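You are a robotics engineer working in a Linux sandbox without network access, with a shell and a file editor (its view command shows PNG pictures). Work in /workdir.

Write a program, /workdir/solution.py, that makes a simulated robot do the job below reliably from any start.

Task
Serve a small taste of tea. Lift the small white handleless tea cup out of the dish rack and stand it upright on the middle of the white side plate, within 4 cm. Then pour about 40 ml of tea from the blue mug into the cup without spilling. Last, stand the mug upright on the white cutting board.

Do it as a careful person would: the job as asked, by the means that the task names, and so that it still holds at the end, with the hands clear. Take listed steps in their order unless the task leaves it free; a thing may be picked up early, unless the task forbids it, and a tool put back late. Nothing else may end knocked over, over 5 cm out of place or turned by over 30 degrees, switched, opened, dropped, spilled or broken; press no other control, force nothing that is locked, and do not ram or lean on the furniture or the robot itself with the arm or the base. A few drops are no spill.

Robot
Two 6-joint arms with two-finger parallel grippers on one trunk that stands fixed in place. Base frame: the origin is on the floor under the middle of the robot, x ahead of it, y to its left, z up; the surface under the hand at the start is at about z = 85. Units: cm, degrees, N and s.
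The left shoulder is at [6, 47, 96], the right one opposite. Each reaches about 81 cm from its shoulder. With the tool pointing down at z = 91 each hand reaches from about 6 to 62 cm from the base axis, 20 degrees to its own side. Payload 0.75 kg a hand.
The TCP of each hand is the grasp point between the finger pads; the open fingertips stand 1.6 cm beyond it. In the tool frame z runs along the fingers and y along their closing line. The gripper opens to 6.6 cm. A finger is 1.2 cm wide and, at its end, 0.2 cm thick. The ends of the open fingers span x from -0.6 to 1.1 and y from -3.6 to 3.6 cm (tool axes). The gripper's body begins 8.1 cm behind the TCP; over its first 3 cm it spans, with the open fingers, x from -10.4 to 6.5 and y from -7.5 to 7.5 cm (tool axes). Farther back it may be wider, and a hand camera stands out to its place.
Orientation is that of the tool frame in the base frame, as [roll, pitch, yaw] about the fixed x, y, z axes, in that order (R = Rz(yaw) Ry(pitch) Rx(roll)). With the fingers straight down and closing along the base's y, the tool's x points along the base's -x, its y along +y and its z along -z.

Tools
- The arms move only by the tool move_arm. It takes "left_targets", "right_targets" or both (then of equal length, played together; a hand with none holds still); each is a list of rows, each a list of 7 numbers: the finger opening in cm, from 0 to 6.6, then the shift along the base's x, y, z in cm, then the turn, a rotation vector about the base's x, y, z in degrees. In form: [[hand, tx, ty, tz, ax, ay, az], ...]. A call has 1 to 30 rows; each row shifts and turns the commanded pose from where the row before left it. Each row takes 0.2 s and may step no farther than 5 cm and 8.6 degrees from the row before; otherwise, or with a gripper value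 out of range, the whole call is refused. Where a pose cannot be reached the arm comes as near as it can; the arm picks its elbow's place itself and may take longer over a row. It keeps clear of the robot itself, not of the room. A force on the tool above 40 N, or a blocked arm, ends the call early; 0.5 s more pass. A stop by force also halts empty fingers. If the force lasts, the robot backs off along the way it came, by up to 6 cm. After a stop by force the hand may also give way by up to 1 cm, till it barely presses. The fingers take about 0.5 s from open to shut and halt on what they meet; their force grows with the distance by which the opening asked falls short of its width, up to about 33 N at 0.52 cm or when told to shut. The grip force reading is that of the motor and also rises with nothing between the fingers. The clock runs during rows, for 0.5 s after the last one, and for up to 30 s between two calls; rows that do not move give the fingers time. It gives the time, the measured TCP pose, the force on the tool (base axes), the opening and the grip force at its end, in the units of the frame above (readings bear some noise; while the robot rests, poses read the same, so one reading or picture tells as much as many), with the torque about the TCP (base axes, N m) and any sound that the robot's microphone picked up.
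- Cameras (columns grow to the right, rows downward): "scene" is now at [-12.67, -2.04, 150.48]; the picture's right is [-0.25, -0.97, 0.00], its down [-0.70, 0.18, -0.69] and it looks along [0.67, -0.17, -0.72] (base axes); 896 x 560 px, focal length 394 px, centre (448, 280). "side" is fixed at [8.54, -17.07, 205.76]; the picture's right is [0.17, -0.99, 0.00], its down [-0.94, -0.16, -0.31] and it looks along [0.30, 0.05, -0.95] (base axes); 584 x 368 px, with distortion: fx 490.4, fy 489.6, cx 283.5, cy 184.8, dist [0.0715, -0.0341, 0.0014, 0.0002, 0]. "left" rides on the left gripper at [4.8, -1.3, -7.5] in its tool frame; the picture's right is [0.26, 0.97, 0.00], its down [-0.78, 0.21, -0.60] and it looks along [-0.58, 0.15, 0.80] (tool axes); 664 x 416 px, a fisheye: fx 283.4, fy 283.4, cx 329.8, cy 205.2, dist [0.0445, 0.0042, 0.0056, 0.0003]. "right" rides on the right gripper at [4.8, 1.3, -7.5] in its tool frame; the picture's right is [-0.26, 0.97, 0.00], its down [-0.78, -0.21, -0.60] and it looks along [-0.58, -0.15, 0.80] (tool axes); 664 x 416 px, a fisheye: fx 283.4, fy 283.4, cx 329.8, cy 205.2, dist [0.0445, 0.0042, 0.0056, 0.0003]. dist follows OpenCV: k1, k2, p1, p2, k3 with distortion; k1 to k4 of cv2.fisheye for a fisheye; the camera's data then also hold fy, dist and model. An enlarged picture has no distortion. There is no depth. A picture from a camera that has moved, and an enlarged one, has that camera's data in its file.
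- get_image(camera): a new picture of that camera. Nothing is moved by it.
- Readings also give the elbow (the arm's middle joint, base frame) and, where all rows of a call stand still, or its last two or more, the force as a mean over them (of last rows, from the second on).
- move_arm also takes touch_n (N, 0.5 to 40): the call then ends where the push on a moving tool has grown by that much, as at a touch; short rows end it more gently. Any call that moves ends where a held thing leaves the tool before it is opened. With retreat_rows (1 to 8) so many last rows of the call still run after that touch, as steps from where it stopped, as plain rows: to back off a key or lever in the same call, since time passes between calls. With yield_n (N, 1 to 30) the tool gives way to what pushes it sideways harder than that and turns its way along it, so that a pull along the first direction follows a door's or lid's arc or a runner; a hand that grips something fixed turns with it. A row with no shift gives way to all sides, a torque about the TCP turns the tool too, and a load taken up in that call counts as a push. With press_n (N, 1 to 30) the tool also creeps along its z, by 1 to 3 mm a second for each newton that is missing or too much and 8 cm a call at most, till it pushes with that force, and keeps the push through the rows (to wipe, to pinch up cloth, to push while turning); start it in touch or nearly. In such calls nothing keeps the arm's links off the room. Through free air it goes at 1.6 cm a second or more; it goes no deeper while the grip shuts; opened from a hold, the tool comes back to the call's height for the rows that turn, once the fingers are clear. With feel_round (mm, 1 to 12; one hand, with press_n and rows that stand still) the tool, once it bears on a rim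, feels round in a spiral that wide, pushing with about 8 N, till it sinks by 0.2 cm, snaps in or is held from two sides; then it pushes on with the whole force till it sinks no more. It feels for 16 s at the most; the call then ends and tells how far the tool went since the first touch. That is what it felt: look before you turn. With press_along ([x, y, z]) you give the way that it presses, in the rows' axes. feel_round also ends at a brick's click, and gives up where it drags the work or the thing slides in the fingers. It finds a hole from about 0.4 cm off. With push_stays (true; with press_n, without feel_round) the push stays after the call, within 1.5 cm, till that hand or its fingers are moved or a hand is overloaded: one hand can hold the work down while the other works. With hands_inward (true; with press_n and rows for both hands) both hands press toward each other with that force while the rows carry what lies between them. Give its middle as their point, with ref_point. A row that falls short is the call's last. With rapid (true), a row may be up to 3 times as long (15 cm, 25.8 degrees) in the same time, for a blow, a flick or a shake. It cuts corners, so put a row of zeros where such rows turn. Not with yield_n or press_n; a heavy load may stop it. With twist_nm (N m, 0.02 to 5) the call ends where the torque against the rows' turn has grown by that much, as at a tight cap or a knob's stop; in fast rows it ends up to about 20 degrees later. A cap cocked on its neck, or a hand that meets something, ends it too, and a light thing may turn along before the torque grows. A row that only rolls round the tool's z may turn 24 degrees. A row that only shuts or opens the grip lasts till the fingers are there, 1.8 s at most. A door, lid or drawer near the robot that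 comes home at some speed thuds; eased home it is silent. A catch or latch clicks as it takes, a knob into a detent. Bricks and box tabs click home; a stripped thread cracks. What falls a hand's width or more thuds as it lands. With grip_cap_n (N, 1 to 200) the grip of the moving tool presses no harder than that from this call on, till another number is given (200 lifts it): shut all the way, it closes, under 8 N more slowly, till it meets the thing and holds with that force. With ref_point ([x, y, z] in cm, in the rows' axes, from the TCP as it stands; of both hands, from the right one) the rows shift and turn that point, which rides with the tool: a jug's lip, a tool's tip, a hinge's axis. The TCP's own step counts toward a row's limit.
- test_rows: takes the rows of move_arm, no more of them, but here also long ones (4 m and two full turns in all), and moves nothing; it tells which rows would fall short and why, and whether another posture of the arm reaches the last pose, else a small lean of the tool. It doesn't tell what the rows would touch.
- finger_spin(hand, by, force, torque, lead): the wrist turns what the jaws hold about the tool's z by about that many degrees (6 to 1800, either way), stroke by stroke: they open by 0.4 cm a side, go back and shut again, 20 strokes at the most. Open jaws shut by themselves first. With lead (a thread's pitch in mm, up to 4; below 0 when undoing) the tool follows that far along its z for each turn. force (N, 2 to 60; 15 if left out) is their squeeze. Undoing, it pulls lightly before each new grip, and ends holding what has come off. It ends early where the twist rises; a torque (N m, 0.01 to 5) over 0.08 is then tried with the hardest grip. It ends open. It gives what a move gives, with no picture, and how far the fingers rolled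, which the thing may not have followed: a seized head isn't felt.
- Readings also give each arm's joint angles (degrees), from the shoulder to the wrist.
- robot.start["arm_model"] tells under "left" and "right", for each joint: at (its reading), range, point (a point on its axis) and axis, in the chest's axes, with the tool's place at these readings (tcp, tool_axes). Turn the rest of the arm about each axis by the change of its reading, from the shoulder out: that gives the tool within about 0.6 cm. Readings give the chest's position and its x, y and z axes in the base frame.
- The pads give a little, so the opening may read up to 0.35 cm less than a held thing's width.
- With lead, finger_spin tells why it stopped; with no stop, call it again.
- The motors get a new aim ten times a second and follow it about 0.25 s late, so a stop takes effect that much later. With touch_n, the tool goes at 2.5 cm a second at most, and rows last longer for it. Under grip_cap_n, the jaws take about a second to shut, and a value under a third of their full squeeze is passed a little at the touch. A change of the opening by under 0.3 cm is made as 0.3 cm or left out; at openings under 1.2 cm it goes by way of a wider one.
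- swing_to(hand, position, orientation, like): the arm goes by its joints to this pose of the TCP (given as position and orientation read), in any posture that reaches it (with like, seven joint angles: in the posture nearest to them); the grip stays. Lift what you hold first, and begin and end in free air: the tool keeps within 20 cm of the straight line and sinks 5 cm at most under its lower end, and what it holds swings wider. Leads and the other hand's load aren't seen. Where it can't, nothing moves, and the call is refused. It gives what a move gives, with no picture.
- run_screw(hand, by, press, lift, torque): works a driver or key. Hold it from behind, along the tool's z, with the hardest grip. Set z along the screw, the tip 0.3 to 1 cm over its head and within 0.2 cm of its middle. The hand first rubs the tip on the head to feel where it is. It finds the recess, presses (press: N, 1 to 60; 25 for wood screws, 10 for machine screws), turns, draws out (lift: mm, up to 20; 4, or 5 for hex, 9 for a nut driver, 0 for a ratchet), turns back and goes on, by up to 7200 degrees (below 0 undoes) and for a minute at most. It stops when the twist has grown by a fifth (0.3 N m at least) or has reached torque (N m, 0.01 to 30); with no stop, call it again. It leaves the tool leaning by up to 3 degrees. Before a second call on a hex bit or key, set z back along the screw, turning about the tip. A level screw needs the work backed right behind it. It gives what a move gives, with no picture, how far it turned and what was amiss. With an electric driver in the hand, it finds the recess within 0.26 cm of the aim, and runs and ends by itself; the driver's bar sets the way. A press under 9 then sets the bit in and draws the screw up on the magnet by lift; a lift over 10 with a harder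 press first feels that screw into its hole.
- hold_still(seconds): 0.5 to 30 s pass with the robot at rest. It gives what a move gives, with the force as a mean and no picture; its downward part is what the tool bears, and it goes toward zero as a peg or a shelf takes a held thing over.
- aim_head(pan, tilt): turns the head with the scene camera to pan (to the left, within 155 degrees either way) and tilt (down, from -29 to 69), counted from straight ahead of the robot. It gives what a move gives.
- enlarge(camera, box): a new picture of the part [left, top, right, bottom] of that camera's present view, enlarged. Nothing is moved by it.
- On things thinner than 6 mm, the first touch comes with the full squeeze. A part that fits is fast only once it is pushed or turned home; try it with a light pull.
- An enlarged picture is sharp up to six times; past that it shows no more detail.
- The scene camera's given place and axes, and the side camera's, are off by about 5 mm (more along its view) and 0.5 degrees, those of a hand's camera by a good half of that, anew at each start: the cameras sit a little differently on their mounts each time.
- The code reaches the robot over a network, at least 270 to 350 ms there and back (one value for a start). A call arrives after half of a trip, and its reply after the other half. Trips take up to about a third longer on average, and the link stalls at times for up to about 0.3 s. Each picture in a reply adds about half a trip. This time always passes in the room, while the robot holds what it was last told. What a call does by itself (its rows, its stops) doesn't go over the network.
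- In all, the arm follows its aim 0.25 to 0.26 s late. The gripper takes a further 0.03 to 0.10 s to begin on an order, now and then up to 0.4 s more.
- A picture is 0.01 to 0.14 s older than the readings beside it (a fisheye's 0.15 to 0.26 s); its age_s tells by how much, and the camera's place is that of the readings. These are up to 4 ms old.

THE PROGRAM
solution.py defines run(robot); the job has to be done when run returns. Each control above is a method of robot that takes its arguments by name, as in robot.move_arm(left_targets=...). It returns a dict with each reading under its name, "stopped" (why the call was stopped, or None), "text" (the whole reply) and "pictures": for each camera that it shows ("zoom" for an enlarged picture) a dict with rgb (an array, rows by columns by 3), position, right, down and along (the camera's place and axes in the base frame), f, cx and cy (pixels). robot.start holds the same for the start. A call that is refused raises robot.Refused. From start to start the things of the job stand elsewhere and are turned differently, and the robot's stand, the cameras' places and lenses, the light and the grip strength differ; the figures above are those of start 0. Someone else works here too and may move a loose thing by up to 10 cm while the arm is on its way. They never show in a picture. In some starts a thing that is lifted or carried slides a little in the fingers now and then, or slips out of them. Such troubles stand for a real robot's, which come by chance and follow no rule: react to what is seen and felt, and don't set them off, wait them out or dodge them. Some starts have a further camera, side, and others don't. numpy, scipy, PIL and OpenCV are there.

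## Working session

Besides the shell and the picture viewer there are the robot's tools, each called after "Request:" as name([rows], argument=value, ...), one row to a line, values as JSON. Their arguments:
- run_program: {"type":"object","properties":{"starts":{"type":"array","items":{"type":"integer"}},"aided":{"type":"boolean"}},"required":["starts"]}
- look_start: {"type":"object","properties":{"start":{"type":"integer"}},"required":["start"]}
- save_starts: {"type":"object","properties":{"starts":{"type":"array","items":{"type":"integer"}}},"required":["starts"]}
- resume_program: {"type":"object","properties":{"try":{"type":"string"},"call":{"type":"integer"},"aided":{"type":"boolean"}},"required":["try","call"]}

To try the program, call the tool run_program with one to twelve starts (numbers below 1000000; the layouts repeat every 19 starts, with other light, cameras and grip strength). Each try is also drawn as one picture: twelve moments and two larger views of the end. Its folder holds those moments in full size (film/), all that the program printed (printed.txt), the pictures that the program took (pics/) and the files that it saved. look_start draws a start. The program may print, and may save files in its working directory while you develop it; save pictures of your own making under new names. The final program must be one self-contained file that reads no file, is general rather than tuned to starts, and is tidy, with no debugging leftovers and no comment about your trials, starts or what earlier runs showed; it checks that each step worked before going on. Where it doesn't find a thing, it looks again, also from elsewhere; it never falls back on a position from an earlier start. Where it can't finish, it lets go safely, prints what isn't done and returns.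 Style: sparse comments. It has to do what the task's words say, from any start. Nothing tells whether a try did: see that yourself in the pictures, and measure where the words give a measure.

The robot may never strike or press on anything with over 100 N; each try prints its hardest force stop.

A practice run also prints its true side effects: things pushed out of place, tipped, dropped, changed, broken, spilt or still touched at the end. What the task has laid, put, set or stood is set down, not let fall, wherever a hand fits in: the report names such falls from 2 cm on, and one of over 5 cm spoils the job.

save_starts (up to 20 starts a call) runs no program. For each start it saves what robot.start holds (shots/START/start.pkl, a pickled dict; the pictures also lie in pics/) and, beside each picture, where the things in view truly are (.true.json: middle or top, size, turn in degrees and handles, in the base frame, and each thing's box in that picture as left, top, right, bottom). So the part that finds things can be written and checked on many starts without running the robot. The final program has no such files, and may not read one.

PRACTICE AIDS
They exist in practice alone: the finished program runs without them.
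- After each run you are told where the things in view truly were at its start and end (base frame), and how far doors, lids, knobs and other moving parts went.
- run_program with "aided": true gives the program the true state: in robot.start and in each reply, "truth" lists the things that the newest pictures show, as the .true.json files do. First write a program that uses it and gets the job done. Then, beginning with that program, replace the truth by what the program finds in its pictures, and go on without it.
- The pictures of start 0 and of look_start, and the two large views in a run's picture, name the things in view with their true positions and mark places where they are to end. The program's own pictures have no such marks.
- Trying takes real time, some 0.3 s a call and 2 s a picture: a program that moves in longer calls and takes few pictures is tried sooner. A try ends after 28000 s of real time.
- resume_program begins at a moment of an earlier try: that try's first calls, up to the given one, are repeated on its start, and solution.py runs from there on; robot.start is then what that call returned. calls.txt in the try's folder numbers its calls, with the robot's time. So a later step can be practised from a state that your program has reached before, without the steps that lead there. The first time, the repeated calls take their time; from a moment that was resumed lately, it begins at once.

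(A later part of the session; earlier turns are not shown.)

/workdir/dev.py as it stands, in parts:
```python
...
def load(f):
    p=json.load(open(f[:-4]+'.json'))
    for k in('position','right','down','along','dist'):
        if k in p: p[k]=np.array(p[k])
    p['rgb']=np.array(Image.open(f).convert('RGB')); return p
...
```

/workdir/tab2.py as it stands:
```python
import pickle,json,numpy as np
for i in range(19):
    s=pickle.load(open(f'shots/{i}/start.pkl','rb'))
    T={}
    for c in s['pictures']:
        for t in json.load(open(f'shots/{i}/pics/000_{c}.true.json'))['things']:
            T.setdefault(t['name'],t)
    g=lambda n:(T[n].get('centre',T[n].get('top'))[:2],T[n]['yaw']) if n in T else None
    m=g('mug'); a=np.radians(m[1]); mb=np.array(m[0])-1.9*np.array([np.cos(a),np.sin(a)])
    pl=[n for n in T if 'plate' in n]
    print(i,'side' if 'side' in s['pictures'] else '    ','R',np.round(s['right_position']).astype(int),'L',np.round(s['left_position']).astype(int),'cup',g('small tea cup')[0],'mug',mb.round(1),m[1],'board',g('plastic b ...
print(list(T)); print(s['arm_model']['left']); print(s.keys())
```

```bash
cd /workdir && cat src/b_vis.py; cat build.py ed.py
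```

```text
# ---------------------------------------------------------------- pictures

def project(pic, points):
    d = np.asarray(points, float) - pic['position']
    x, y, z = (d @ np.asarray(pic[axis]) for axis in ('right', 'down', 'along'))
    if pic.get('model') == 'fisheye':
        r = np.hypot(x, y) + 1e-9
        t = np.arctan2(r, z)
        scale = t * np.polyval([*pic['dist'][::-1], 1], t * t) / r
    else:
        scale = 1 / z
    return np.stack([pic['cx'] + pic['f'] * x * scale, pic['cy'] + pic.get('fy', pic['f']) * y * scale], -1)


def sample(image, uv):
    flat = uv.reshape(-1, 2).astype(np.float32)
    padded = np.concatenate([flat, np.zeros((-len(flat) % 1024, 2), np.float32)]).reshape(-1, 1024, 2)
    out = cv2.remap(image, padded, None, cv2.INTER_LINEAR, borderMode=cv2.BORDER_REPLICATE)
    return out.reshape(-1, *image.shape[2:])[:len(flat)].reshape(*uv.shape[:-1], *image.shape[2:])


def whiteness(pic):
    return np.log(pic['rgb'].min(2).astype(np.float32) + 25)


def warmth(pic, floor=25):
    rgb = pic['rgb'].astype(np.float32) + floor
    return np.log(rgb[..., 0] / rgb[..., 2])


def blueness(pic):
    r, g, b = np.moveaxis(pic['rgb'].astype(np.float32) + 12, 2, 0)
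    return np.clip((np.log(b / r) - 0.45) / 0.3, 0, 1) * np.clip(np.log(b / g) / 0.2, 0, 1)


def slopes(image, sigma):
    """Gradient, scaled so that a step gives its own height."""
    smooth = cv2.GaussianBlur(image, (0, 0), sigma)
    return np.dstack([cv2.Sobel(smooth, cv2.CV_32F, *order) for order in ((1, 0), (0, 1))]) * sigma * 2.5 / 8


def edge_parts(slope, normal):
    """The fall in brightness along the normal, and the slope across it."""
    gx, gy, nx, ny = slope[..., 0], slope[..., 1], normal[..., 0], normal[..., 1]
    return -(gx * nx + gy * ny), np.abs(gx * ny - gy * nx)


def edge_score(slope, normal, full):
    fall, cross = edge_parts(slope, normal)
    return np.clip((fall - 1.5 * cross) / full, 0, 1)


def search_outline(pic, centre, span, shapes, step, blur, full):
    """Slide level outlines (points, normals) about centre; gives the best score, place and shape index."""
    pad = int(max(np.abs(points).max() for points, _ in shapes) / step) + 2
    nx, ny = (int(s / step) for s in span)
    plane = centre + grid(np.arange(-nx - pad, nx + pad + 1) * step, np.arange(-ny - pad, ny + pad + 1) * step, 0)
    slope = slopes(sample(whiteness(pic), project(pic, plane)), blur / step)[..., ::-1]
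    found = []
    for index, (points, normals) in enumerate(shapes):
        total = 0
        for (i, j), normal in zip(np.round(points[:, :2] / step).astype(int) + pad, normals.astype(np.float32)):
            total = total + edge_score(slope[i:i + 2 * nx + 1, j:j + 2 * ny + 1], normal, full)
        i, j = np.unravel_index(total.argmax(), total.shape)
        found.append((total[i, j] / len(points), plane[i + pad, j + pad], index))
    return max(found, key=lambda f: f[0])


def circles(edges):
    out = heading(np.arange(0, 360, 9.0))
    return np.vstack([r * out for r, _ in edges]), np.vstack([sign * out for _, sign in edges])


def find_plate(pic):
    score, at, _ = search_outline(pic, np.array([42, 0, COUNTER + PLATE_RIM]), (18, 50),
                                  [circles([(PLATE_RADIUS, 1)])], 0.25, 0.4, 0.5)
    return score, Place(at)


def find_board(pic):
    along = np.linspace(-0.8, 0.8, 9)
    points = [[s, t, 0] for s in (-1, 1) for t in along[::2]] + [[t, s, 0] for s in (-1, 1) for t in along]
    points, normals = np.array(points) * [*BOARD_HALF, 0], np.trunc(points)
    yaws = np.arange(0, 180, 5.0)
    shapes = [(points @ rot_z(yaw).T, normals @ rot_z(yaw).T) for yaw in yaws]
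    score, at, index = search_outline(pic, np.array([42, -10, COUNTER + BOARD_THICK]), (18, 55),
                                      shapes, 0.5, 0.6, 0.8)
    return score, Place(at, yaws[index])


def find_rack(pic):
    """The rack's front: two pale legs and a rail over the dark counter. Gives the middle between its feet."""
    leg = RACK_HALF - 1.3
    legs = [[0, s * leg, z] for s in (-1, 1) for z in (0.8, 2.5, 4.5)]
    rail = [[0, y, z] for y in np.linspace(-16, 16, 3) for z in (8.6, 10.2)]
    beside = [[0, s * leg + d, z] for s in (-1, 1) for d in (-2.8, 2.8) for z in (0.8, 2.5)]
    under = [[0, y, 6.6] for y in np.linspace(-16, 16, 5)] + [[0, s * leg, -1.2] for s in (-1, 1)]
    bright = cv2.GaussianBlur(whiteness(pic), (0, 0), 1.5)
    places = grid(np.arange(42, 62, 0.25), np.arange(-20, 20, 0.25), COUNTER).reshape(-1, 3)
    pale, dark = (sample(bright, project(pic, places[:, None] + part)) for part in (legs + rail, beside + under))
    usual = np.median(pale, 1, keepdims=True)
    score = np.minimum(pale, usual).mean(1) - np.minimum(dark, usual).mean(1)
    return score.max(), Place(places[score.argmax()])


def find_mug(pic):
    """A blue wall under a mouth that is not blue."""
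    places = grid(np.arange(25, 58, 0.5), np.arange(-62, 45, 0.5), COUNTER + MUG.height).reshape(-1, 3)
    facing = np.degrees(np.arctan2(*(pic['position'] - places)[:, 1::-1].T))
    side = places[:, None] + 3.7 * heading(facing[:, None] + np.linspace(-70, 70, 5))
    wall = np.concatenate([side - UP * drop for drop in (1.2, 4.5, 8)], 1)
    mouth = places[:, None] + 3.2 * heading(np.arange(0, 360, 45.0))
    blue = cv2.GaussianBlur(blueness(pic), (0, 0), 1.5)
    score = sample(blue, project(pic, wall)).mean(1) - sample(blue, project(pic, mouth)).mean(1)
    return score.max(), Place(places[score.argmax()])


def find_handle(pic, rim):
    """The yaw at which a handle best explains the blue outside the mug's body."""
    body = np.zeros(pic['rgb'].shape[:2], np.uint8)
    ends = np.vstack([ring(rim - UP * drop, UP, MUG.radius + 0.15, 48) for drop in (0, MUG.height)])
    cv2.fillConvexPoly(body, cv2.convexHull(project(pic, ends).astype(np.int32)), 1)
    gain = (blueness(pic) - 0.4) * (1 - body)
    width = int(1.1 * pic['f'] / norm(rim - pic['position']))

    def score(yaw):
        line = project(pic, rim + HANDLE @ rot_z(yaw).T).astype(np.int32)
        return gain[cv2.polylines(np.zeros_like(body), [line], False, 1, width) > 0].sum()
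    return max(np.arange(-180, 180, 4.0), key=score)


def outline(pic, centre, normal, radius, count):
    uv = project(pic, ring(centre, normal, radius, count))
    tangent = np.roll(uv, -1, 0) - np.roll(uv, 1, 0)
    out = np.c_[tangent[:, 1], -tangent[:, 0]]
    out /= norm(out, axis=1, keepdims=True) + 1e-9
    return uv, out * np.sign(np.sum(out * (uv - uv.mean(0))))


def fit_rim(pic, image, centre, normal, edges, span, depth, tilt, full=0.08):
    """Fit a rim's circles; span, depth and tilt say how far it may be off across the view, along it and in angle.

    Gives its centre, its normal and the share of it that lies on edges in the picture.
    """
    view, distance = unit(centre - pic['position']), norm(centre - pic['position'])
    sideways = np.array(across(view))
    pixels = (project(pic, centre + 0.1 * sideways) - project(pic, centre)) * 10
    per_cm = norm(pixels[0])

    steps = np.arange(-span, span + 1e-6, 0.12)
    shifts = grid(steps, steps, 0).reshape(-1, 3)[:, :2]
    shifts = shifts[norm(shifts, axis=1) <= span]
    slope = slopes(image, max(1.0, 0.09 * per_cm))
    layers = int(depth / distance / 0.03)
    starts = []
    for farther in np.arange(-layers, layers + 1) * 0.03:
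        middle, score = centre + view * distance * farther, 0
        for radius, sign in edges:
            uv, out = outline(pic, middle, normal, radius, 48)
            score = score + edge_score(sample(slope, uv + (shifts @ pixels)[:, None]), sign * out, full).mean(1)
        starts.append((score.max(), middle + shifts[score.argmax()] @ sideways * (1 + farther)))
    x = np.r_[max(starts, key=lambda s: s[0])[1], 0, 0]

    leans = np.array(across(normal))

    def pose(x):
        return x[:3], unit(normal + np.radians(x[3:]) @ leans)

    def misses(x):
        return np.concatenate([((project(pic, ring(*pose(x), r, 120)) - uv) * out).sum(1) for r, uv, out in marks])

    def residuals(x):
        e = misses(x) / max(0.7, 0.2 * reach * per_cm)
        return np.r_[np.sqrt(weights * np.log1p(e * e)) * np.sign(e), 2 * x[3:] / tilt,
                     2 * (x[:3] - centre) @ view / depth]

    slope = slopes(image, max(1.0, 0.035 * per_cm))
    for reach in (0.3, 0.2, 0.12, 0.08):
        s = np.linspace(-1, 1, 25) * max(2.0, reach * per_cm)
        marks, weights = [], np.zeros(0)
        for radius, sign in edges:
            uv, out = outline(pic, *pose(x), radius, 120)
            fall, cross = edge_parts(sample(slope, uv[:, None] + s[:, None] * out[:, None]), sign * out[:, None])
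            inner = fall[:, 1:-1]
            peak = (inner >= fall[:, 2:]) & (inner >= fall[:, :-2]) & (inner > 1.5 * cross[:, 1:-1])
            merit = peak * np.minimum(inner / full, 2) * np.exp(-0.7 * (s[1:-1] / s[-1]) ** 2)
            k = merit.argmax(1) + 1
            lo, mid, hi = (fall[np.arange(120), k + d] for d in (-1, 0, 1))
            offset = s[k] + (s[1] - s[0]) * np.clip(0.5 * (lo - hi) / np.minimum(lo - 2 * mid + hi, -1e-9), -0.5, 0.5)
            inside = ((uv > 2) & (uv < np.array(image.shape[::-1]) - 3)).all(1)
            marks.append((radius, uv + offset[:, None] * out, out))
            weights = np.r_[weights, np.minimum(merit.max(1), 1) * (merit.max(1) > 0.25) * inside]
        x = least_squares(residuals, x, method='lm', max_nfev=60).x
    return *pose(x), float(np.mean((weights > 0) * (np.abs(misses(x)) < max(1.0, 0.04 * per_cm))))


def fit_vessel(pic, kind, centre, normal, span, depth, tilt):
    image = warmth(pic) if kind is MUG else whiteness(pic)
    return fit_rim(pic, image, centre, normal, kind.edges, span, depth, tilt)


def read_tea(pic, kind, rim):
    """Millilitres in a standing vessel from the dark edge on its far wall, and whether that edge is in sight.

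    Without the edge it gives the most that could lie hidden.
    """
    step, eye = 0.03, pic['position']
    depths = np.arange(1.0, kind.depth, step)
    wall = rim + kind.inner * heading(bearing(rim - eye) + np.linspace(-25, 25, 41)) - depths[:, None, None] * UP
    through = eye + (wall - eye) * (rim[2] - eye[2]) / (wall[..., 2:] - eye[2])
    visible = apart(through, rim) < kind.inner - 0.12
    colours = sample(pic['rgb'].astype(np.float32), project(pic, wall))
    red, _, blue = np.log([np.median(c[v], 0) + 5 for c, v in zip(colours, visible) if v.sum() >= 8]).T

    def shifted(profile, cm):
        return profile[np.clip(np.arange(len(profile)) + round(cm / step), 0, len(profile) - 1)]
    fall = shifted(blue, -0.09) - shifted(blue, 0.09)
    shading = shifted(blue, -0.3) - shifted(blue, -0.12)
    lasting = shifted(blue, -0.12) - shifted(blue, 0.5)
    browner = shifted(red - blue, 0.4) - shifted(red - blue, -0.1)
    edge = (fall - shading > 0.15) & (fall >= shifted(fall, step)) & (lasting > 0.3) & (browner > 0.06)
    depth = depths[edge.argmax()] + 0.08 if edge.any() else depths[len(blue) - 1] - 0.2
    return np.pi * kind.inner ** 2 * (kind.depth - depth), bool(edge.any())


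# ---------------------------------------------------------------- pouring

READY_TILT, SWING_ROWS, HOLD_ROWS = 60.0, 7, 2


def dose_tilts(start, peak, per_row=1):
    """One brisk tip and return: a slow trickle would cling to the mug's wall."""
    u = np.arange(1, SWING_ROWS * per_row + 1) / (SWING_ROWS * per_row)
    rise = u - np.sin(2 * np.pi * u) / (2 * np.pi)
    return start + (peak - start) * np.r_[rise, np.ones(HOLD_ROWS * per_row), 1 - rise]


def dose_volume(tea, peak):
    """Millilitres that one dose takes from a mug with this much tea, as flow over a weir."""
    r, heads, left = MUG.inner, np.linspace(0, 2.5, 26), tea
    stations = (np.arange(24) + 0.5) * MUG.depth / 24
    for tilt in np.radians(79 + 1.2 * (dose_tilts(READY_TILT, peak, 4) - 79)):
        wet = np.clip((heads[:, None] + stations * np.cos(tilt)) / np.sin(tilt), 0, 2 * r)
        held = (r * r * np.arccos(1 - wet / r) - (r - wet) * np.sqrt(wet * (2 * r - wet))).mean(1) * MUG.depth
        left -= 0.05 * 104 * np.interp(left, held, heads) ** 2.25
    return tea - left


def dose_peak(tea, amount):
    most = 90.0
    if dose_volume(tea, most) <= amount:
        return most
    if dose_volume(tea, READY_TILT) >= amount:
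        return READY_TILT
    return brentq(lambda peak: dose_volume(tea, peak) - amount, READY_TILT, most, xtol=0.02)

import sys,glob
src=''.join(open(f).read() for f in sorted(glob.glob('/workdir/src/[a-e]_*.py')))
if len(sys.argv)>1 and sys.argv[1]=='final':
    src=''.join(l for l in src.splitlines(True) if not l.rstrip().endswith('#D'))
else:
    src+='''
np.set_printoptions(precision=2,suppress=True,linewidth=200)
def log(*a):
    with open('log.txt','a') as f: print(*a,file=f)
Kind.__repr__=lambda s:s.name
Grip.__repr__=lambda s:f'{s.kind.name}({s.out},{s.flip},{s.lean})'
Place.__repr__=lambda s:f'{s.at}@{s.yaw:.0f}'
def truth(job,tag):
    if job.robot.start.get('truth'):
        T=job.robot.get_image(camera='scene')['truth']
        log('   TRUE',tag,[(t['name'][-4:],t['centre'],t['yaw'],t['tilt'],t['foot_top_z'][0]) for t in T if t['name'] in('small tea cup','dish rack','mug')])
'''
    if len(sys.argv)>1: src+=open(sys.argv[1]).read()
open('/workdir/solution.py','w').write(src)
def sub(f,*pairs):
    s=open(f).read()
    for a,b in zip(pairs[::2],pairs[1::2]):
        assert s.count(a)==1,(f,a,s.count(a)); s=s.replace(a,b)
    open(f,'w').write(s)
def between(f,a,b,new):
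    s=open(f).read(); i=s.index(a); j=s.index(b,i) if b else len(s); open(f,'w').write(s[:i]+new+s[j:])
```

```bash
cd /workdir && head -c 9000 runs/022_start12/log.txt; ls runs/022_start12
```

```text
left at [ 24.81  48.47 111.75] miss [0.18 0.03 0.23] corr 0 q [  4 -31 107   0 104   4] gap 6.59 t 1.5
right at [ 25.16 -48.9  111.88] miss [-0.17  0.4   0.1 ] corr 0 q [ -5 -30 107  -1 104  -5] gap 6.59 t 4.8
   plate 1.0 [40.25 10.   87.  ]@0
   board 0.97 [ 35.5 -39.   86.1]@100
   rack 0.93 [51.   -0.75 85.  ]@0
   examine mug [36.  -9.5 94.5] [35.98 -9.87 94.41] 0.91
   mug [35.91 -9.86 94.5 ]@72 tea 61.6 True
   cup search 0.73 [57.5  -3.45 96.7 ]
   examine cup [57.5  -3.45 96.7 ] [58.08 -3.52 96.25] 0.97
STEP the cup on the middle of the plate
right at [ 54.37  -5.72 101.01] miss [ 0.15 -0.45  0.19] corr 0 q [40 31 65  2 42 -3] gap 6.59 t 14.2
   sight cup [ 0.85  0.28 -0.47] [-0.55  1.28 57.28] 0.69
   offset [ 0.8   0.39 -0.45]
right at [56.16 -1.68 98.92] miss [-0.13 -0.1  -0.17] corr 0 q [42 41 51  0 46  0] gap 2.2 t 17.1
right at [56.94 -0.88 95.8 ] miss [-0.02 -0.1  -0.55] corr 0 q [42 45 51  0 42  0] gap 2.2 t 20.6
   gap 1.01 [0.01 0.15 0.5 ]
right at [ 56.94  -0.91 103.02] miss [-0.    0.09  0.13] corr 1 q [42 45 35  0 57  0] gap 0.68 t 32.0
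   TRUE lifted [(' cup', [58.5, -2.5, 100.7], -83.0, 10, 96.6), ('mug', [36.5, -7.6, 89.7], 73.0, 0, 85.0), ('rack', [63.0, 0.7, 106.0], -90.0, 0, 85.0)]
right at [ 45.36  -0.77 103.49] miss [-0.02 -0.06 -0.04] corr 0 q [ 52  24  71 -10  44  14] gap 0.68 t 37.2
   TRUE drawn [(' cup', [46.7, -2.2, 101.1], -82.0, 10, 97.0), ('mug', [36.5, -7.6, 89.7], 73.0, 0, 85.0), ('rack', [63.0, 0.7, 106.0], -90.0, 0, 85.0)]
carry cup(132,1,42) 1.3 [40.25 10.   92.6 ]@20
right at [39.05 11.83 93.29] miss [-0.02  0.08 -0.14] corr 1 q [60 43 59  2 37 -2] gap 0.68 t 42.9
   plate 0.82 [40.25 10.   87.  ]@0
   board 0.48 [ 35.5 -38.5  86.1]@100
   rack 0.43 [53. -1. 85.]@0
   sunk 0.2 [39.26 11.76 93.09]
   sunk 0.35 [38.96 11.88 92.74]
   sunk 0.7 [38.78 11.91 92.04]
   sunk -0.07 [38.99 12.04 92.11]
   sunk 0.01 [39.04 12.08 92.1 ]
   sunk 0.04 [39.03 11.91 92.06]
   sunk 0.0 [39.06 11.89 92.06]
right at [38.43 10.48 98.23] miss [-0.02  0.08 -0.07] corr 1 q [60 37 60  2 41 -3] gap 2.23 t 59.6
right at [ 24.81 -48.58 112.56] miss [ 0.18  0.08 -0.58] corr 0 q [ -5 -31 106   0 104  -5] gap 2.23 t 64.7
   plate 1.0 [40.25 10.   87.  ]@0
   board 0.97 [ 35.5 -39.   86.1]@100
   rack 0.93 [51.   -0.75 85.  ]@0
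   examine mug [36.  -9.5 94.5] [36.03 -9.89 94.36] 0.89
   mug [35.91 -9.86 94.5 ]@72 tea 61.6 True
   examine cup [40.25 10.   92.6 ] [40.6   9.62 92.19] 0.82
STEP the tea in the cup
pour plan inf None
transfer [(inf, None), (np.float64(22.4), (-60, -1))]
right at [40.5  -8.43 97.6 ] miss [-0.22 -0.29  0.25] corr 0 q [ 48  34  56   0  90 -54] gap 6.59 t 75.8
   sight mug [ 0.27 -0.05  0.01] [ 2.06  1.45 57.24] 0.75
   offset [ 0.38  0.03 -0.18]
right at [39.97 -9.17 96.33] miss [-0.11  0.09  0.19] corr 0 q [ 48  32  62   0  87 -54] gap 2.99 t 77.9
right at [39.87 -8.98 92.4 ] miss [-0.01 -0.1  -0.28] corr 0 q [ 48  33  68   0  79 -54] gap 2.99 t 80.4
   gap 0.4 [-0.02  0.13  0.25]
right at [40.04 -8.99 96.1 ] miss [-0.2   0.04  0.27] corr 1 q [ 48  33  61   0  87 -54] gap 0.36 t 85.8
   held [ 0.13 -0.11  0.23] [ -0.98   0.5  -57.29] 0.68 0.36
carry mug(-60,-1,0.0) 22.5 [29.02 -4.   94.5 ]@9
right at [31.44 -6.74 94.32] miss [ 0.27 -0.06 -0.2 ] corr 0 q [58 26 76  0 78 19] gap 0.36 t 91.4
   plate 1.0 [40.5  10.25 87.  ]@0
   board 0.83 [ 35.5 -39.   86.1]@100
   rack 0.27 [50.75 12.75 85.  ]@0
   held [ 0.21 -0.13  0.3 ] [ -1.3    1.22 -57.27] 0.68 0.36
   sunk 0.29 [31.41 -6.77 94.03]
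   sunk 0.28 [31.46 -6.68 93.75]
   sunk 0.23 [31.37 -6.73 93.52]
   sunk 0.28 [31.57 -6.85 93.24]
   sunk 0.47 [31.33 -6.69 92.77]
   sunk 0.26 [31.56 -6.73 92.51]
   sunk 0.1 [31.68 -6.72 92.41]
   sunk 0.0 [31.66 -6.71 92.41]
   sunk 0.0 [31.65 -6.72 92.41]
   sunk 0.0 [31.64 -6.72 92.41]
right at [30.62 -6.99 97.09] miss [0.25 0.33 1.09] corr 0 q [58 25 72  0 85 20] gap 2.99 t 110.8
right at [ 25.08 -48.63 112.54] miss [-0.09  0.13 -0.56] corr 0 q [ -5 -30 105   0 105  -5] gap 2.99 t 114.7
   plate 1.0 [40.25 10.   87.  ]@0
   board 0.97 [ 35.5 -39.   86.1]@100
   rack 0.93 [51.   -0.75 85.  ]@0
   examine mug [29.  -4.  94.5] [29.23 -4.09 94.41] 0.9
   mug [29.16 -4.08 94.5 ]@8 tea 61.6 True
   examine cup [40.22  9.55 92.6 ] [40.58  9.62 92.21] 0.85
STEP the tea in the cup
pour plan inf None
transfer [(np.float64(22.4), (104, -1)), (np.float64(21.9), (104, 1))]
right at [27.87 -0.23 98.18] miss [ 0.31 -0.44 -0.06] corr 0 q [65 33 56  0 90 43] gap 6.59 t 128.5
   sight mug [ 0.24 -0.08 -0.1 ] [ 0.52  0.89 57.29] 0.77
   offset [ 0.28 -0.02 -0.14]
right at [28.25 -0.71 96.63] miss [-0.18 -0.01 -0.07] corr 1 q [64 33 59  0 88 42] gap 2.99 t 131.8
right at [28.01 -0.71 92.02] miss [ 0.06 -0.01  0.14] corr 0 q [64 34 67  0 79 43] gap 2.99 t 134.3
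   gap 0.5 [-0.03  0.06 -0.17]
right at [28.15 -0.61 95.87] miss [-0.11 -0.05  0.12] corr 1 q [64 34 59  0 87 42] gap 0.5 t 139.7
   held [ 0.24 -0.22 -0.28] [ -2.16  -0.06 -57.26] 0.53 0.5
carry mug(104,1,0.0) 21.9 [29.12 -4.   94.5 ]@9
right at [27.93 -0.69 94.13] miss [0.02 0.02 0.03] corr 2 q [65 34 64  0 83 41] gap 0.5 t 146.5
   plate 0.76 [40.25 10.25 87.  ]@0
   board 0.58 [ 35.5 -39.   86.1]@100
   rack 0.4 [51.   -0.75 85.  ]@0
   held [ 0.2  -0.24 -0.23] [ -2.2    0.16 -57.26] 0.49 0.5
   sunk 0.41 [28.02 -0.68 93.72]
   sunk 0.33 [27.99 -0.76 93.39]
   sunk 0.43 [28.03 -0.7  92.96]
   sunk 0.29 [28.04 -0.62 92.67]
   sunk 0.56 [27.86 -0.73 92.11]
   sunk 0.11 [27.81 -0.7  92.  ]
   sunk 0.02 [27.89 -0.63 91.98]
   sunk 0.0 [28.03 -0.51 91.98]
   sunk 0.01 [28.03 -0.51 91.97]
   sunk 0.0 [28.02 -0.53 91.97]
right at [27.99 -1.32 96.39] miss [-0.07  0.17  1.12] corr 0 q [64 34 58  0 91 41] gap 2.99 t 166.1
right at [ 25.12 -48.73 112.02] miss [-0.13  0.23 -0.04] corr 0 q [ -5 -30 106   0 104  -5] gap 2.99 t 170.8
   plate 1.0 [40.25 10.   87.  ]@0
   board 0.97 [ 35.5 -39.   86.1]@100
   rack 0.93 [51.   -0.75 85.  ]@0
   examine mug [29.  -4.5 94.5] [28.87 -4.57 94.39] 0.87
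   mug [28.79 -4.56 94.5 ]@4 tea 61.6 True
   examine cup [40.22  9.55 92.6 ] [40.57  9.62 92.22] 0.85
STEP the tea in the cup
pour plan inf None
transfer [(np.float64(22.6), (104, -1)), (np.float64(22.0), (104, 1))]
right at [27.83 -1.02 98.37] miss [ 0.11 -0.09 -0.21] corr 0 q [65 32 59  0 90 47] gap 6.59 t 184.0
   sight mug [ 0.22 -0.08 -0.09] [ 0.8   1.32 57.28] 0.77
   offset [ 0.27  0.02 -0.16]
right at [27.94 -1.04 96.55] miss [-0.01 -0.03 -0.01] corr 0 q [64 32 61  0 87 46] gap 2.99 t 186.1
right at [28.07 -1.15 92.29] miss [-0.14  0.08 -0.15] corr 0 q [64 33 67  0 80 47] gap 2.99 t 188.5
   gap 0.5 [ 0.18 -0.06  0.1 ]
right at [28.04 -1.07 96.35] miss [ 0.07 -0.06 -0.11] corr 2 q [64 32 61  0 87 46] gap 0.5 t 195.2
   held [ 0.23 -0.25  0.08] [ -2.26  -0.81 -57.25] 0.57 0.5
carry mug(104,1,0.0) 22.0 [29.13 -4.   94.5 ]@9
right at [28.08 -0.63 94.21] miss [-0.13 -0.   -0.07] corr 1 q [64 34 63  0 83 41] gap 0.5 t 199.7
   plate 0.75 [40.5  10.25 87.  ]@0
   board 0.58 [ 35.5 -39.   86.1]@100
   rack 0.4 [51.   -0.75 85.  ]@0
   held [ 0.22 -0.26  0.1 ] [ -2.42  -0.65 -57.24] 0.57 0.5
   sunk 0.68 [28.09 -0.67 93.53]
   sunk 0.51 [28.09 -0.76 93.02]
   sunk 0.02 [28.17 -0.58 93.  ]
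   sunk 0.46 [28.14 -0.67 92.54]
   sunk 0.11 [28.16 -0.55 92.43]
   sunk 0.2 [28.1  -0.46 92.23]
   sunk 0.0 [28.09 -0.47 92.23]
   sunk 0.0 [28.09 -0.48 92.23]
   sunk 0.01 [28.09 -0.56 92.22]
right at [27.93 -1.49 96.9 ] miss [-0.06  0.34  1.07] corr 0 q [64 34 58  0 92 42] gap 2.99 t 217.7
right at [ 24.98 -48.63 112.03] miss [ 0.01  0.13 -0.05] corr 0 q [ -5 -30 107   0 104  -5] gap 2.99 t 222.2
   plate 1.0 [40.25 10.   87.  ]@0
   board 0.97 [ 35.5 -39.   86.1]@100
   rack 0.93 [51.   -0.75 85.  ]@0
   examine mug [29.  -4.5 94.5] [28.86 -4.77 94.38] 0.9
   mug [28.77 -4.76 94.5 ]@4 tea 61.6 True
   examine cup [40.22  9.55 92.6 ] [40.57  9.62 92.22] 0.85
STEP the tea in the cup
pour plan inf None
transfer [(np.float64(22.7), (104, -1)), (np.float64(22.0), (104, 1))]
right at [27.77 -1.13 98.05] miss [ 0.15 -0.14  0.09] corr 0 q [65 32 59  0 89 47] gap 6.59 t 235.8
   sight mug [ 0.3  -0.19 -0.04] [ 2.58 -2.32 57.19] 0.61
   offset [ 0.46 -0.33  0.18]
right at [28.26 -1.68 96.88] miss [-0.16  0.07  0.  ] corr 1 q [64 31 62  0 87 46] gap 2.99 t 239.2
right at [28.14 -1.71 92.7 ] miss [-0.04  0.1  -0.22] corr 0 q [64 31 70  0 78 46] gap 2.99 t 241.7
   gap 0.5 [ 0.03 -0.08  0.18]
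right at [28.08 -1.64 96.68] miss [ 0.05 -0.05 -0.02] corr 1 q [64 31 62  0 87 46] gap 0.5 t 247.1
   held [ 0.25 -0.27  0.55] [ -2.46  -0.46 -57.25] 0.59 0.5
carry mug(104,1,0.0) 21.9 [28.94 -4.   94.5 ]@9
right at [27.91 -0.8  94.32] miss [ 0.05 -0.17  0.16] corr 1 q [65 33 63  0 84 41] gap 0.5 t 251.5
   plate 0.76 [40.5 10.  87. ]@0
   board 0.58 [ 35.5 -39.   86.1]@100
   rack 0.4 [51.   -0.75 85.  ]@0
   held [ 0.23 -0.28  0.49] [ -2.31  -0.92 -57.25] 0.58 0.5
   sunk 0.21 [27.96 -0.88 94.11]
   sunk 0.5 [27.78 -0.83 93.61]
   sunk 0.05 [28.04 -0.82 93.56]
   sunk 0.29 [27.9  -0.7  93.27]
   sunk 0.47 [27.81 -0calls.txt
film
film.png
log.txt
pics
printed.txt
solution.py
```

```bash
cd /workdir && head -c 6000 runs/022_start15/log.txt; ls runs/022_start15; cat dry.py; python3 tab2.py
```

```text
left at [ 25.13  48.47 111.8 ] miss [-0.13  0.03  0.21] corr 0 q [  4 -30 107   0 104   4] gap 6.6 t 4.8
right at [ 24.84 -48.45 111.8 ] miss [ 0.16 -0.05  0.21] corr 0 q [ -4 -31 107  -1 104  -4] gap 6.6 t 8.4
   plate 1.0 [36.   22.75 87.  ]@0
   board 0.88 [ 39.  -34.   86.1]@35
   rack 0.97 [50.25  6.   85.  ]@0
   examine mug [40.5 -5.  94.5] [40.41 -5.19 94.36] 0.73
   mug [40.28 -5.18 94.5 ]@-180 tea 82.4 True
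   cup search 0.66 [56.65  3.2  96.7 ]
   examine cup [56.65  3.2  96.7 ] [57.8   3.17 95.78] 0.99
STEP the cup on the middle of the plate
right at [ 53.86   0.39 100.99] miss [-0.21  0.04  0.21] corr 0 q [45 38 54 -3 42  5] gap 6.6 t 18.4
   sight cup [ 1.79 -1.59 -0.61] [ 1.72  0.39 57.27] 0.73
   offset [ 1.94 -1.56 -0.46]
right at [56.29  2.9  98.72] miss [ 0.01 -0.03  0.02] corr 0 q [46 48 41 -4 44  5] gap 2.2 t 21.6
right at [57.36  3.66 95.74] miss [-0.17  0.01 -0.5 ] corr 0 q [45 53 36 -3 44  5] gap 2.2 t 25.1
   gap 1.05 [0.13 0.07 0.53]
STOP stopped in row 8 (right hand): the force on the tool passed its limit at 40 N (the readings are from after the stop); the commanded pose is now the measured one [57.36  3.8  98.28] 59.2
right at [ 57.27   3.95 102.66] miss [ 0.09 -0.16  0.57] corr 2 q [45 49 35 -2 43  2] gap 0.74 t 41.9
   TRUE lifted [(' cup', [58.7, 2.8, 100.4], -82.0, 14, 96.0), ('mug', [39.5, -6.3, 89.7], 179.0, 0, 85.0), ('rack', [63.0, 5.8, 106.0], -90.0, 0, 85.0)]
STOP stopped in row 3 (right hand): the force on the tool passed its limit at 40 N (the readings are from after the stop); the commanded pose is now the measured one [ 56.84   3.94 102.85] 59.1
STOP stopped in row 6 (right hand): the force on the tool passed its limit at 40 N (the readings are from after the stop); the commanded pose is now the measured one [ 56.41   4.06 101.8 ] 58.9
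STOP stopped in row 6 (right hand): the force on the tool passed its limit at 40 N (the readings are from after the stop); the commanded pose is now the measured one [ 56.32   3.99 101.69] 58.8
STOP stopped in row 6 (right hand): the force on the tool passed its limit at 40 N (the readings are from after the stop); the commanded pose is now the measured one [ 56.18   3.93 101.68] 58.7
SETBACK the right arm is blocked
carry cup(132,1,46) inf None
right at [ 56.13   3.95 100.94] miss [ 0.   -0.06  0.72] corr 0 q [46 49 35 -2 48  2] gap 0.74 t 52.2
   sunk -0.14 [ 56.24   4.04 101.08]
   sunk 0.46 [ 56.18   3.8  100.62]
   sunk 0.5 [ 56.35   3.8  100.12]
   sunk 0.43 [56.19  3.95 99.69]
   sunk 0.03 [56.17  3.96 99.66]
   sunk 0.41 [56.15  3.94 99.25]
   sunk 0.79 [56.11  4.03 98.46]
STOP stopped in row 2 (right hand): the force on the tool passed its limit at 40 N (the readings are from after the stop); the commanded pose is now the measured one [56.11  3.91 98.09] 58.5
   sunk 0.25 [56.18  3.98 98.21]
   sunk 0.31 [56.14  3.93 97.9 ]
   sunk 0.57 [56.12  3.89 97.33]
   sunk 1.24 [56.24  3.93 96.09]
   sunk 0.03 [56.28  4.01 96.06]
   sunk -0.05 [56.24  3.84 96.11]
   sunk -0.01 [56.22  3.79 96.12]
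   sunk 0.02 [56.26  3.89 96.1 ]
right at [ 55.33   2.7  102.17] miss [ 0.24 -0.05 -0.02] corr 1 q [45 40 52 -1 34  2] gap 2.2 t 80.4
right at [ 45.47   2.83 102.12] miss [-0.14 -0.13  0.18] corr 0 q [ 54  25  78 -19  24  24] gap 2.2 t 83.9
right at [ 24.91 -48.73 112.01] miss [0.09 0.23 0.  ] corr 0 q [ -6 -30 107   0 104  -5] gap 2.2 t 88.4
   plate 1.0 [36.   22.75 87.  ]@0
   board 0.88 [ 39.  -34.   86.1]@35
   rack 0.98 [50.25  6.   85.  ]@0
   examine mug [40.5 -5.  94.5] [40.1  -5.19 94.27] 0.59
   mug [39.88 -5.17 94.5 ]@-180 tea 99.7 True
   examine cup [56.63  3.1  96.7 ] [57.23  4.12 95.79] 0.95
STEP the cup on the middle of the plate
right at [ 55.14  -0.   100.79] miss [-0.1  -0.2  -0.05] corr 0 q [44 39 54 -2 40  3] gap 6.6 t 97.7
   sight cup [ 1.82 -1.51 -0.57] [ 1.39  0.09 57.28] 0.68
   offset [ 1.93 -1.5  -0.5 ]
right at [55.66  3.71 98.67] miss [0.07 0.15 0.03] corr 0 q [47 48 42 -6 42  7] gap 2.2 t 100.9
right at [56.82  4.66 96.01] miss [-0.19  0.   -0.81] corr 0 q [46 54 36 -4 43  7] gap 2.2 t 104.4
   gap 0.93 [ 0.23 -0.03  0.67]
STOP stopped in row 7 (right hand): the force on the tool passed its limit at 40 N (the readings are from after the stop); the commanded pose is now the measured one [56.54  4.54 96.55] 59.1
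STOP stopped in row 15 (right hand): the force on the tool passed its limit at 40 N (the readings are from after the stop); the commanded pose is now the measured one [ 56.96   4.81 100.87] 59.3
STOP stopped in row 13 (right hand): the force on the tool passed its limit at 40 N (the readings are from after the stop); the commanded pose is now the measured one [ 56.93   4.71 101.89] 59.3
STOP stopped in row 2 (right hand): the force on the tool passed its limit at 40 N (the readings are from after the stop); the commanded pose is now the measured one [ 56.95   4.69 102.97] 59.3
right at [ 56.91   4.68 103.11] miss [-0.01  0.    0.22] corr 2 q [46 49 34 -3 42  3] gap 0.68 t 123.0
   TRUE lifted [(' cup', [58.4, 3.8, 100.5], -59.0, 13, 96.3), ('mug', [39.5, -6.3, 89.7], 179.0, 0, 85.0), ('rack', [63.0, 5.8, 106.0], -90.0, 0, 85.0)]
STOP stopped in row 3 (right hand): the force on the tool passed its limit at 40 N (the readings are from after the stop); the commanded pose is now the measured one [ 56.44   4.61 102.95] 59.0
STOP stopped in row 6 (right hand): the force on the tool passed its limit at 40 N (the readings are from after the stop); the commanded pose is now the measured one [ 55.53   4.85 102.34] 58.8
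STOP stopped in row 7 (right hand): the force on the tool passed its limit at 40 N (the readings are from after the stop); the commanded pose is now the measured one [ 55.69   4.65 101.8 ] 58.6
STOP stopped in row 8 (right hand): the force on the tool passed its limit at 40 N (the readings are from after the stop); the commanded pose is now the measured one [ 55.54   4.66 102.  ] 58.7
SETBACK the right arm is blocked
carry cup(132,1,47) inf None
right at [ 55.57   4.68 101.31] micalls.txt
film
film.png
log.txt
pics
printed.txt
solution.py
import sys,pickle,json,time
import numpy as np
import solution as S
from solution import *
VERB='-v' in sys.argv
S.log=(lambda *a:print('     ',*a)) if VERB else (lambda *a:None)
def layout(i):
    s=pickle.load(open(f'shots/{i}/start.pkl','rb')); T={}
    for c in s['pictures']:
        for t in json.load(open(f'shots/{i}/pics/000_{c}.true.json'))['things']: T.setdefault(t['name'],t)
    m=np.array(T['mug']['centre'])-1.9*heading(T['mug']['yaw']); m[2]=94.5
    c=np.array(T['small tea cup']['centre']); c[2]=96.7
    W=dict(mug=Place(m,T['mug']['yaw']),cup=Place(c),plate=Place(np.r_[T['side plate']['top'][:2],87]),board=Place(np.array(T['board']['top']),T['board']['yaw']),rack=Place(np.array([51.5,c[1]+3.3,85])),eye=Place(np.array([-12.5,0,150.5])))
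    s.pop('pictures'); return s,W
class R:
    Refused=ZeroDivisionError
def setq(a,q):
    P,A=a.forward(q); a.reading=dict(a.reading); a.reading[a.side+'_joint angles']=np.insert(q*a.signs,2,0); a.reading[a.side+'_position']=P
    a.reading[a.side+'_orientation']=Rotation.from_matrix(A).as_euler('xyz',degrees=True); a.reading[a.side+'_opening']=.5
ROWS=[0]; JOB=[None]; WORST=[]
def follow(a,qs):
    ROWS[0]+=len(qs); j=JOB[0]
    if len(qs)>9 and 'rack' in j.world and not(j.held and j.world.in_rack(a.position)) and not j.world.in_rack(a.forward(qs[-1])[0]):
        WORST.append((float(round(j.planner(a).room(qs[1:-2],a.opening,j.held and j.held[1]),1)),sys._getframe(2).f_code.co_name,sys._getframe(3).f_code.co_name,len(j.story)))
    setq(a,qs[-1])
S.truth=lambda *a:None
Arm.follow=follow; Arm.send=lambda a,rows:None; Arm.trace=lambda a,p:None
def lower(a,most): a.go([(a.position-UP*2,a.axes)],1,1); return True
Arm.lower=lower
class J(Job):
    def survey(s):
        for a in s.arms: s.park(a)
        s.world.update(s.W); s.W={}; s.in_mug=s.in_mug or 70
    def glance(s): pass
    def locate_furnishings(s): return []
    def locate_cup(s): return True
    def examine(s,*a): return 1,1
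    def read_cup(s,*a): s.in_cup=40
    def sight(s,arm,kind): return shifted_by(s.world[kind.name],arm.offset)
    def check_held(s,*a): pass
    def measure_lip(s,arm,grip): return UP*2.79,60
    def release(s,arm,grip):
        g=s.world[grip.kind.name]; s.story.append(f'{arm.side[0]}:{grip.kind.name}({grip.out},{grip.flip}{",L%d"%grip.lean if grip.lean else ""})->{g.at[0]:.0f},{g.at[1]:.0f}@{wrap(g.yaw):.0f}'); Job.release(s,arm,grip)
args=[a for a in sys.argv[1:] if a[0]!='-']
jit=[a for a in sys.argv if a.startswith('-j')]
rng=np.random.default_rng(int(jit[0][2:]) if jit else 0)
for i in map(int,args) if args else range(19):
    R.start,W=layout(i); j=J(R); j.W=W; j.story=[]; JOB[0]=j; ROWS[0]=0; WORST.clear(); t=time.time()
    if jit:
        e=rng.uniform(-1,1,3)*[1.5,1,0]
        for k in W: W[k].at=W[k].at+e
        for a in j.arms: a.offset=-e+rng.uniform(-1,1,3)*[.8,.8,.8]
    try:
        for k in range(8):
            j.survey()
            if not j.remaining(): break
            j.advance()
    except Setback as e:
        import traceback; j.story.append(f'SETBACK {e} '+str([(f.name,f.lineno) for f in traceback.extract_tb(e.__traceback__)][2:]))
    print(i,' '.join(j.story),'rows',ROWS[0],'room',min(WORST,default=0),f'{time.time()-t:.0f}s',j.remaining() or '')
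0 side R [ 28 -22 118] L [ 30  47 117] cup [58.0, -7.8] mug [ 33.5 -13.9] 132.0 board ([38.1, -39.7], -94.0) [('side plate', [35.0, 9.1])] chest [-0.0, -0.01]
1 side R [ 30 -20 118] L [ 30  47 117] cup [58.0, -2.8] mug [40.4 -4. ] 166.0 board ([37.0, -31.0], -90.0) [('side plate', [37.9, 15.4])] chest [0.02, 0.0]
2 side R [ 29 -20 118] L [ 30  47 117] cup [58.0, -7.8] mug [ 39.9 -24.3] 88.0 board ([40.5, -45.6], 4.0) [('side plate', [37.8, 11.8])] chest [0.0, 0.02]
3 side R [ 30 -19 117] L [ 30  47 117] cup [58.0, -7.8] mug [ 43.8 -11.8] 76.0 board ([41.6, -43.6], -82.0) [('side plate', [36.0, 11.3])] chest [0.0, 0.0]
4 side R [ 30 -19 117] L [ 30  47 117] cup [58.0, -2.8] mug [32.2 -0.3] -42.0 board ([40.5, -36.7], -3.0) [('side plate', [35.9, 23.6])] chest [-0.0, -0.0]
5 side R [ 30 -20 117] L [ 30  47 117] cup [58.0, -2.8] mug [34.9 -2.4] -47.0 board ([38.0, -40.1], -108.0) [('side plate', [34.7, 20.8])] chest [0.0, 0.0]
6 side R [ 26 -14 117] L [ 30  47 117] cup [58.0, -2.8] mug [41.8 -5.2] -91.0 board None [('side plate', [35.9, 15.2])] chest [0.01, 0.02]
7 side R [ 26 -13 118] L [ 30  47 117] cup [58.0, -2.8] mug [ 41.4 -15.5] 36.0 board ([40.8, -34.4], -174.0) [('side plate', [37.8, 17.5])] chest [-0.02, -0.0]
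8 side R [ 25 -14 118] L [ 27  10 117] cup [58.0, -2.8] mug [39.7 -2.2] -122.0 board None [('side plate', [34.7, 23.2])] chest [0.0, -0.0]
9 side R [ 28 -22 118] L [ 30  47 117] cup [58.0, -2.8] mug [ 42.6 -15.6] -166.0 board ([39.5, -40.9], 33.0) [('side plate', [38.8, 16.0])] chest [0.01, 0.01]
10 side R [ 29 -21 118] L [ 30  47 117] cup [58.0, -2.8] mug [ 44.8 -11.6] 76.0 board ([41.8, -41.4], -114.0) [('side plate', [36.8, 13.7])] chest [-0.01, 0.0]
11 side R [ 27 -11 117] L [ 27  10 117] cup [58.0, -2.8] mug [35.8  1.6] 149.0 board ([34.7, -33.7], 86.0) [('side plate', [37.2, 24.9])] chest [0.02, -0.01]
12 side R [ 30 -19 118] L [ 30  47 117] cup [58.0, -2.8] mug [35.9 -9.4] 73.0 board ([36.0, -38.7], 101.0) [('side plate', [40.4, 10.7])] chest [-0.01, 0.0]
13 side R [ 26 -14 117] L [ 30  47 117] cup [58.0, -2.8] mug [37.5 -7.7] 142.0 board ([38.4, -33.8], 175.0) [('side plate', [38.9, 18.8])] chest [0.01, -0.01]
14 side R [ 27 -23 120] L [ 30  47 116] cup [58.0, -7.8] mug [ 33.2 -19.1] 151.0 board ([40.7, -46.9], -40.0) [('side plate', [37.2, 18.1])] chest [0.0, 0.01]
15 side R [ 25 -14 118] L [ 27  11 117] cup [58.0, 2.2] mug [41.4 -6.3] 179.0 board ([39.8, -36.2], 37.0) [('side plate', [36.7, 22.1])] chest [-0.0, -0.0]
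16 side R [ 29 -20 118] L [ 30  47 117] cup [58.0, -2.8] mug [34.9 -7. ] 178.0 board ([37.4, -34.0], -4.0) [('side plate', [36.2, 11.1])] chest [0.02, 0.0]
17 side R [ 30 -19 117] L [ 30  47 117] cup [58.0, -2.8] mug [ 38.6 -13.4] 60.0 board ([40.1, -36.5], -18.0) [('side plate', [39.0, 25.2])] chest [0.01, 0.0]
18 side R [ 26 -14 117] L [ 30  47 117] cup [58.0, -2.8] mug [40.6 -8.3] 56.0 board None [('side plate', [38.0, 14.0])] chest [0.01, 0.0]
['small tea cup', 'side plate', 'mug', 'board', 'beaded rice bowl', 'dish rack', 'cream soup bowl']
{'at': [0.08, -18.58, 0.0, 88.11, -0.14, 110.94, 0.15], 'range': [[-175.0, 175.0], [-104.0, 70.0], [0.0, 0.0], [2.0, 178.0], [-175.0, 175.0], [-105.0, 126.0], [-175.0, 175.0]], 'point': [[6.0, 47.0, -4.81], [6.0, 47.0, 0.0], [6.0, 47.0, 0.0], [2.08, 47.01, 30.33], [20.82, 46.98, 37.33], [30.19, 46.97, 40.83], [30.1, 46.99, 30.35]], 'axis': [[0.0, 0.0, -1.0], [0.0014, 1.0, 0.0], [0.0, 0.0, 0.0], [0.0014, 1.0, 0.0], [-0.9368, 0.0013, -0.3498], [0.0006, 1.0, 0.0023], [0.0081, -0.0023, 1.0]], 'slides': [False, False, False, False, False, False, False], 'tcp': [30.03, 47.01, 20.85], 'tool_axes': [[-1.0, -0.0028, 0.0073], [-0.0028, 1.0, 0.0023], [-0.0073, 0.0023, -1.0]]}
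dict_keys(['stopped', 'text', 'time', 'left_position', 'left_orientation', 'left_wrist_force', 'left_moment', 'left_opening', 'left_finger_force', 'left_joint angles', 'left_elbow', 'right_position', 'right_orientation', 'right_wrist_force', 'right_moment', 'right_opening', 'right_finger_force', 'right_joint angles', 'right_elbow', 'chest position', 'chest axes', 'head pan, tilt', 'pictures', 'arm_model'])
```

```bash
cd /workdir && grep -h STOP runs/02[02]_start{0,2,4,8,9,12}/log.txt 2>/dev/null | cut -c1-40,170-; python3 -c "
import json
for t in json.load(open('shots/15/pics/000_scene.true.json'))['things']: print({k:v for k,v in t.items() if k!='box'})
"; ls runs/022_start15/film runs/022_start15/pics | head -60; grep -h DOSE runs/02*/log.txt
```

```text
STOP stopped in row 2 (right hand): the 6.36  -1.28 103.46] 59.0
{'name': 'small tea cup', 'centre': [58.0, 2.2, 93.2], 'size': [6.2, 6.2, 7.0], 'yaw': -90.0, 'tilt': 0, 'foot_top_z': [89.7, 96.7]}
{'name': 'side plate', 'top': [36.7, 22.1, 85.6], 'size': [11.7, 11.7], 'yaw': 9.0}
{'name': 'mug', 'centre': [39.5, -6.3, 89.7], 'size': [11.6, 7.8, 9.5], 'yaw': 179.0, 'tilt': 0, 'foot_top_z': [85.0, 94.5], 'handles': [[34.2, -6.2, 90.5]]}
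{'name': 'board', 'top': [39.8, -36.2, 86.1], 'size': [27.6, 17.1], 'yaw': 37.0}
{'name': 'side plate', 'centre': [36.7, 22.1, 86.0], 'size': [20.0, 19.7, 2.0], 'yaw': 9.0, 'tilt': 0, 'foot_top_z': [85.0, 87.0]}
{'name': 'dish rack', 'centre': [63.0, 5.8, 106.0], 'size': [43.6, 22.4, 42.0], 'yaw': -90.0, 'tilt': 0, 'foot_top_z': [85.0, 127.0]}
{'name': 'beaded rice bowl', 'centre': [62.1, -6.3, 123.6], 'size': [11.6, 11.6, 6.3], 'yaw': -60.0, 'tilt': 0, 'foot_top_z': [120.5, 126.8]}
{'name': 'cream soup bowl', 'centre': [60.2, 11.5, 97.8], 'size': [11.8, 11.5, 5.3], 'yaw': -90.0, 'tilt': 0, 'foot_top_z': [95.1, 100.4]}
{'name': 'cream soup bowl', 'centre': [60.2, 11.4, 96.4], 'size': [11.8, 11.5, 5.3], 'yaw': -90.0, 'tilt': 0, 'foot_top_z': [93.7, 99.1]}
{'name': 'cream soup bowl', 'centre': [60.2, 11.5, 95.1], 'size': [11.8, 11.5, 5.3], 'yaw': -90.0, 'tilt': 0, 'foot_top_z': [92.4, 97.7]}
{'name': 'cream soup bowl', 'centre': [60.3, 11.5, 93.7], 'size': [11.8, 11.5, 5.3], 'yaw': -90.0, 'tilt': 0, 'foot_top_z': [91.0, 96.4]}
{'name': 'plastic board', 'centre': [39.8, -36.2, 85.5], 'size': [30.0, 19.0, 1.1], 'yaw': 37.0, 'tilt': 0, 'foot_top_z': [85.0, 86.1]}
{'name': 'cream soup bowl', 'centre': [60.3, 11.5, 92.4], 'size': [11.8, 11.5, 5.3], 'yaw': -90.0, 'tilt': 0, 'foot_top_z': [89.7, 95.0]}
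{'name': 'beaded rice bowl', 'centre': [60.3, -7.8, 92.8], 'size': [11.6, 11.6, 6.3], 'yaw': -90.0, 'tilt': 0, 'foot_top_z': [89.7, 96.0]}
runs/022_start15/film:
00_0s.png
01_37s.png
02_58s.png
03_90s.png
04_131s.png
05_176s.png
06_221s.png
07_291s.png
08_380s.png
09_469s.png
10_510s.png
11_547s.png

runs/022_start15/pics:
000_left.json
000_left.png
000_right.json
000_right.png
000_scene.json
000_scene.png
000_side.json
000_side.png
005_scene.json
005_scene.png
006_zoom.json
006_zoom.png
007_zoom.json
007_zoom.png
008_zoom.json
008_zoom.png
011_right.json
011_right.png
024_scene.json
024_scene.png
061_scene.json
061_scene.png
062_zoom.json
062_zoom.png
063_zoom.json
063_zoom.png
066_right.json
066_right.png
082_scene.json
082_scene.png
119_scene.json
119_scene.png
120_zoom.json
120_zoom.png
121_zoom.json
121_zoom.png
123_right.json
123_right.png
156_scene.json
156_scene.png
157_zoom.json
157_zoom.png
158_zoom.json
158_zoom.png
160_right.json
DOSE tea 73.1 wanted 31.2 peak 79.3 tilt 60.7 poured 24.4 total 24.4 lag 1.4
DOSE tea 48.7 wanted 15.6 peak 82.1 tilt 60.5 poured 17.0 total 41.4 lag 1.1
DOSE tea 68.5 wanted 31.2 peak 80.2 tilt 60.3 poured 26.6 total 26.6 lag 1.0
DOSE tea 41.9 wanted 13.4 peak 82.5 tilt 60.2 poured 12.6 total 39.2 lag 1.2
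DOSE tea 68.5 wanted 31.2 peak 80.2 tilt 61.9 poured 17.0 total 17.0 lag 3.0
DOSE tea 51.5 wanted 23.0 peak 84.8 tilt 61.6 poured 26.6 total 43.6 lag 2.1
DOSE tea 67.3 wanted 31.2 peak 80.4 tilt 60.7 poured 31.0 total 31.0 lag 0.0
DOSE tea 36.3 wanted 9.0 peak 81.6 tilt 61.0 poured 9.6 total 40.6 lag -0.1
```

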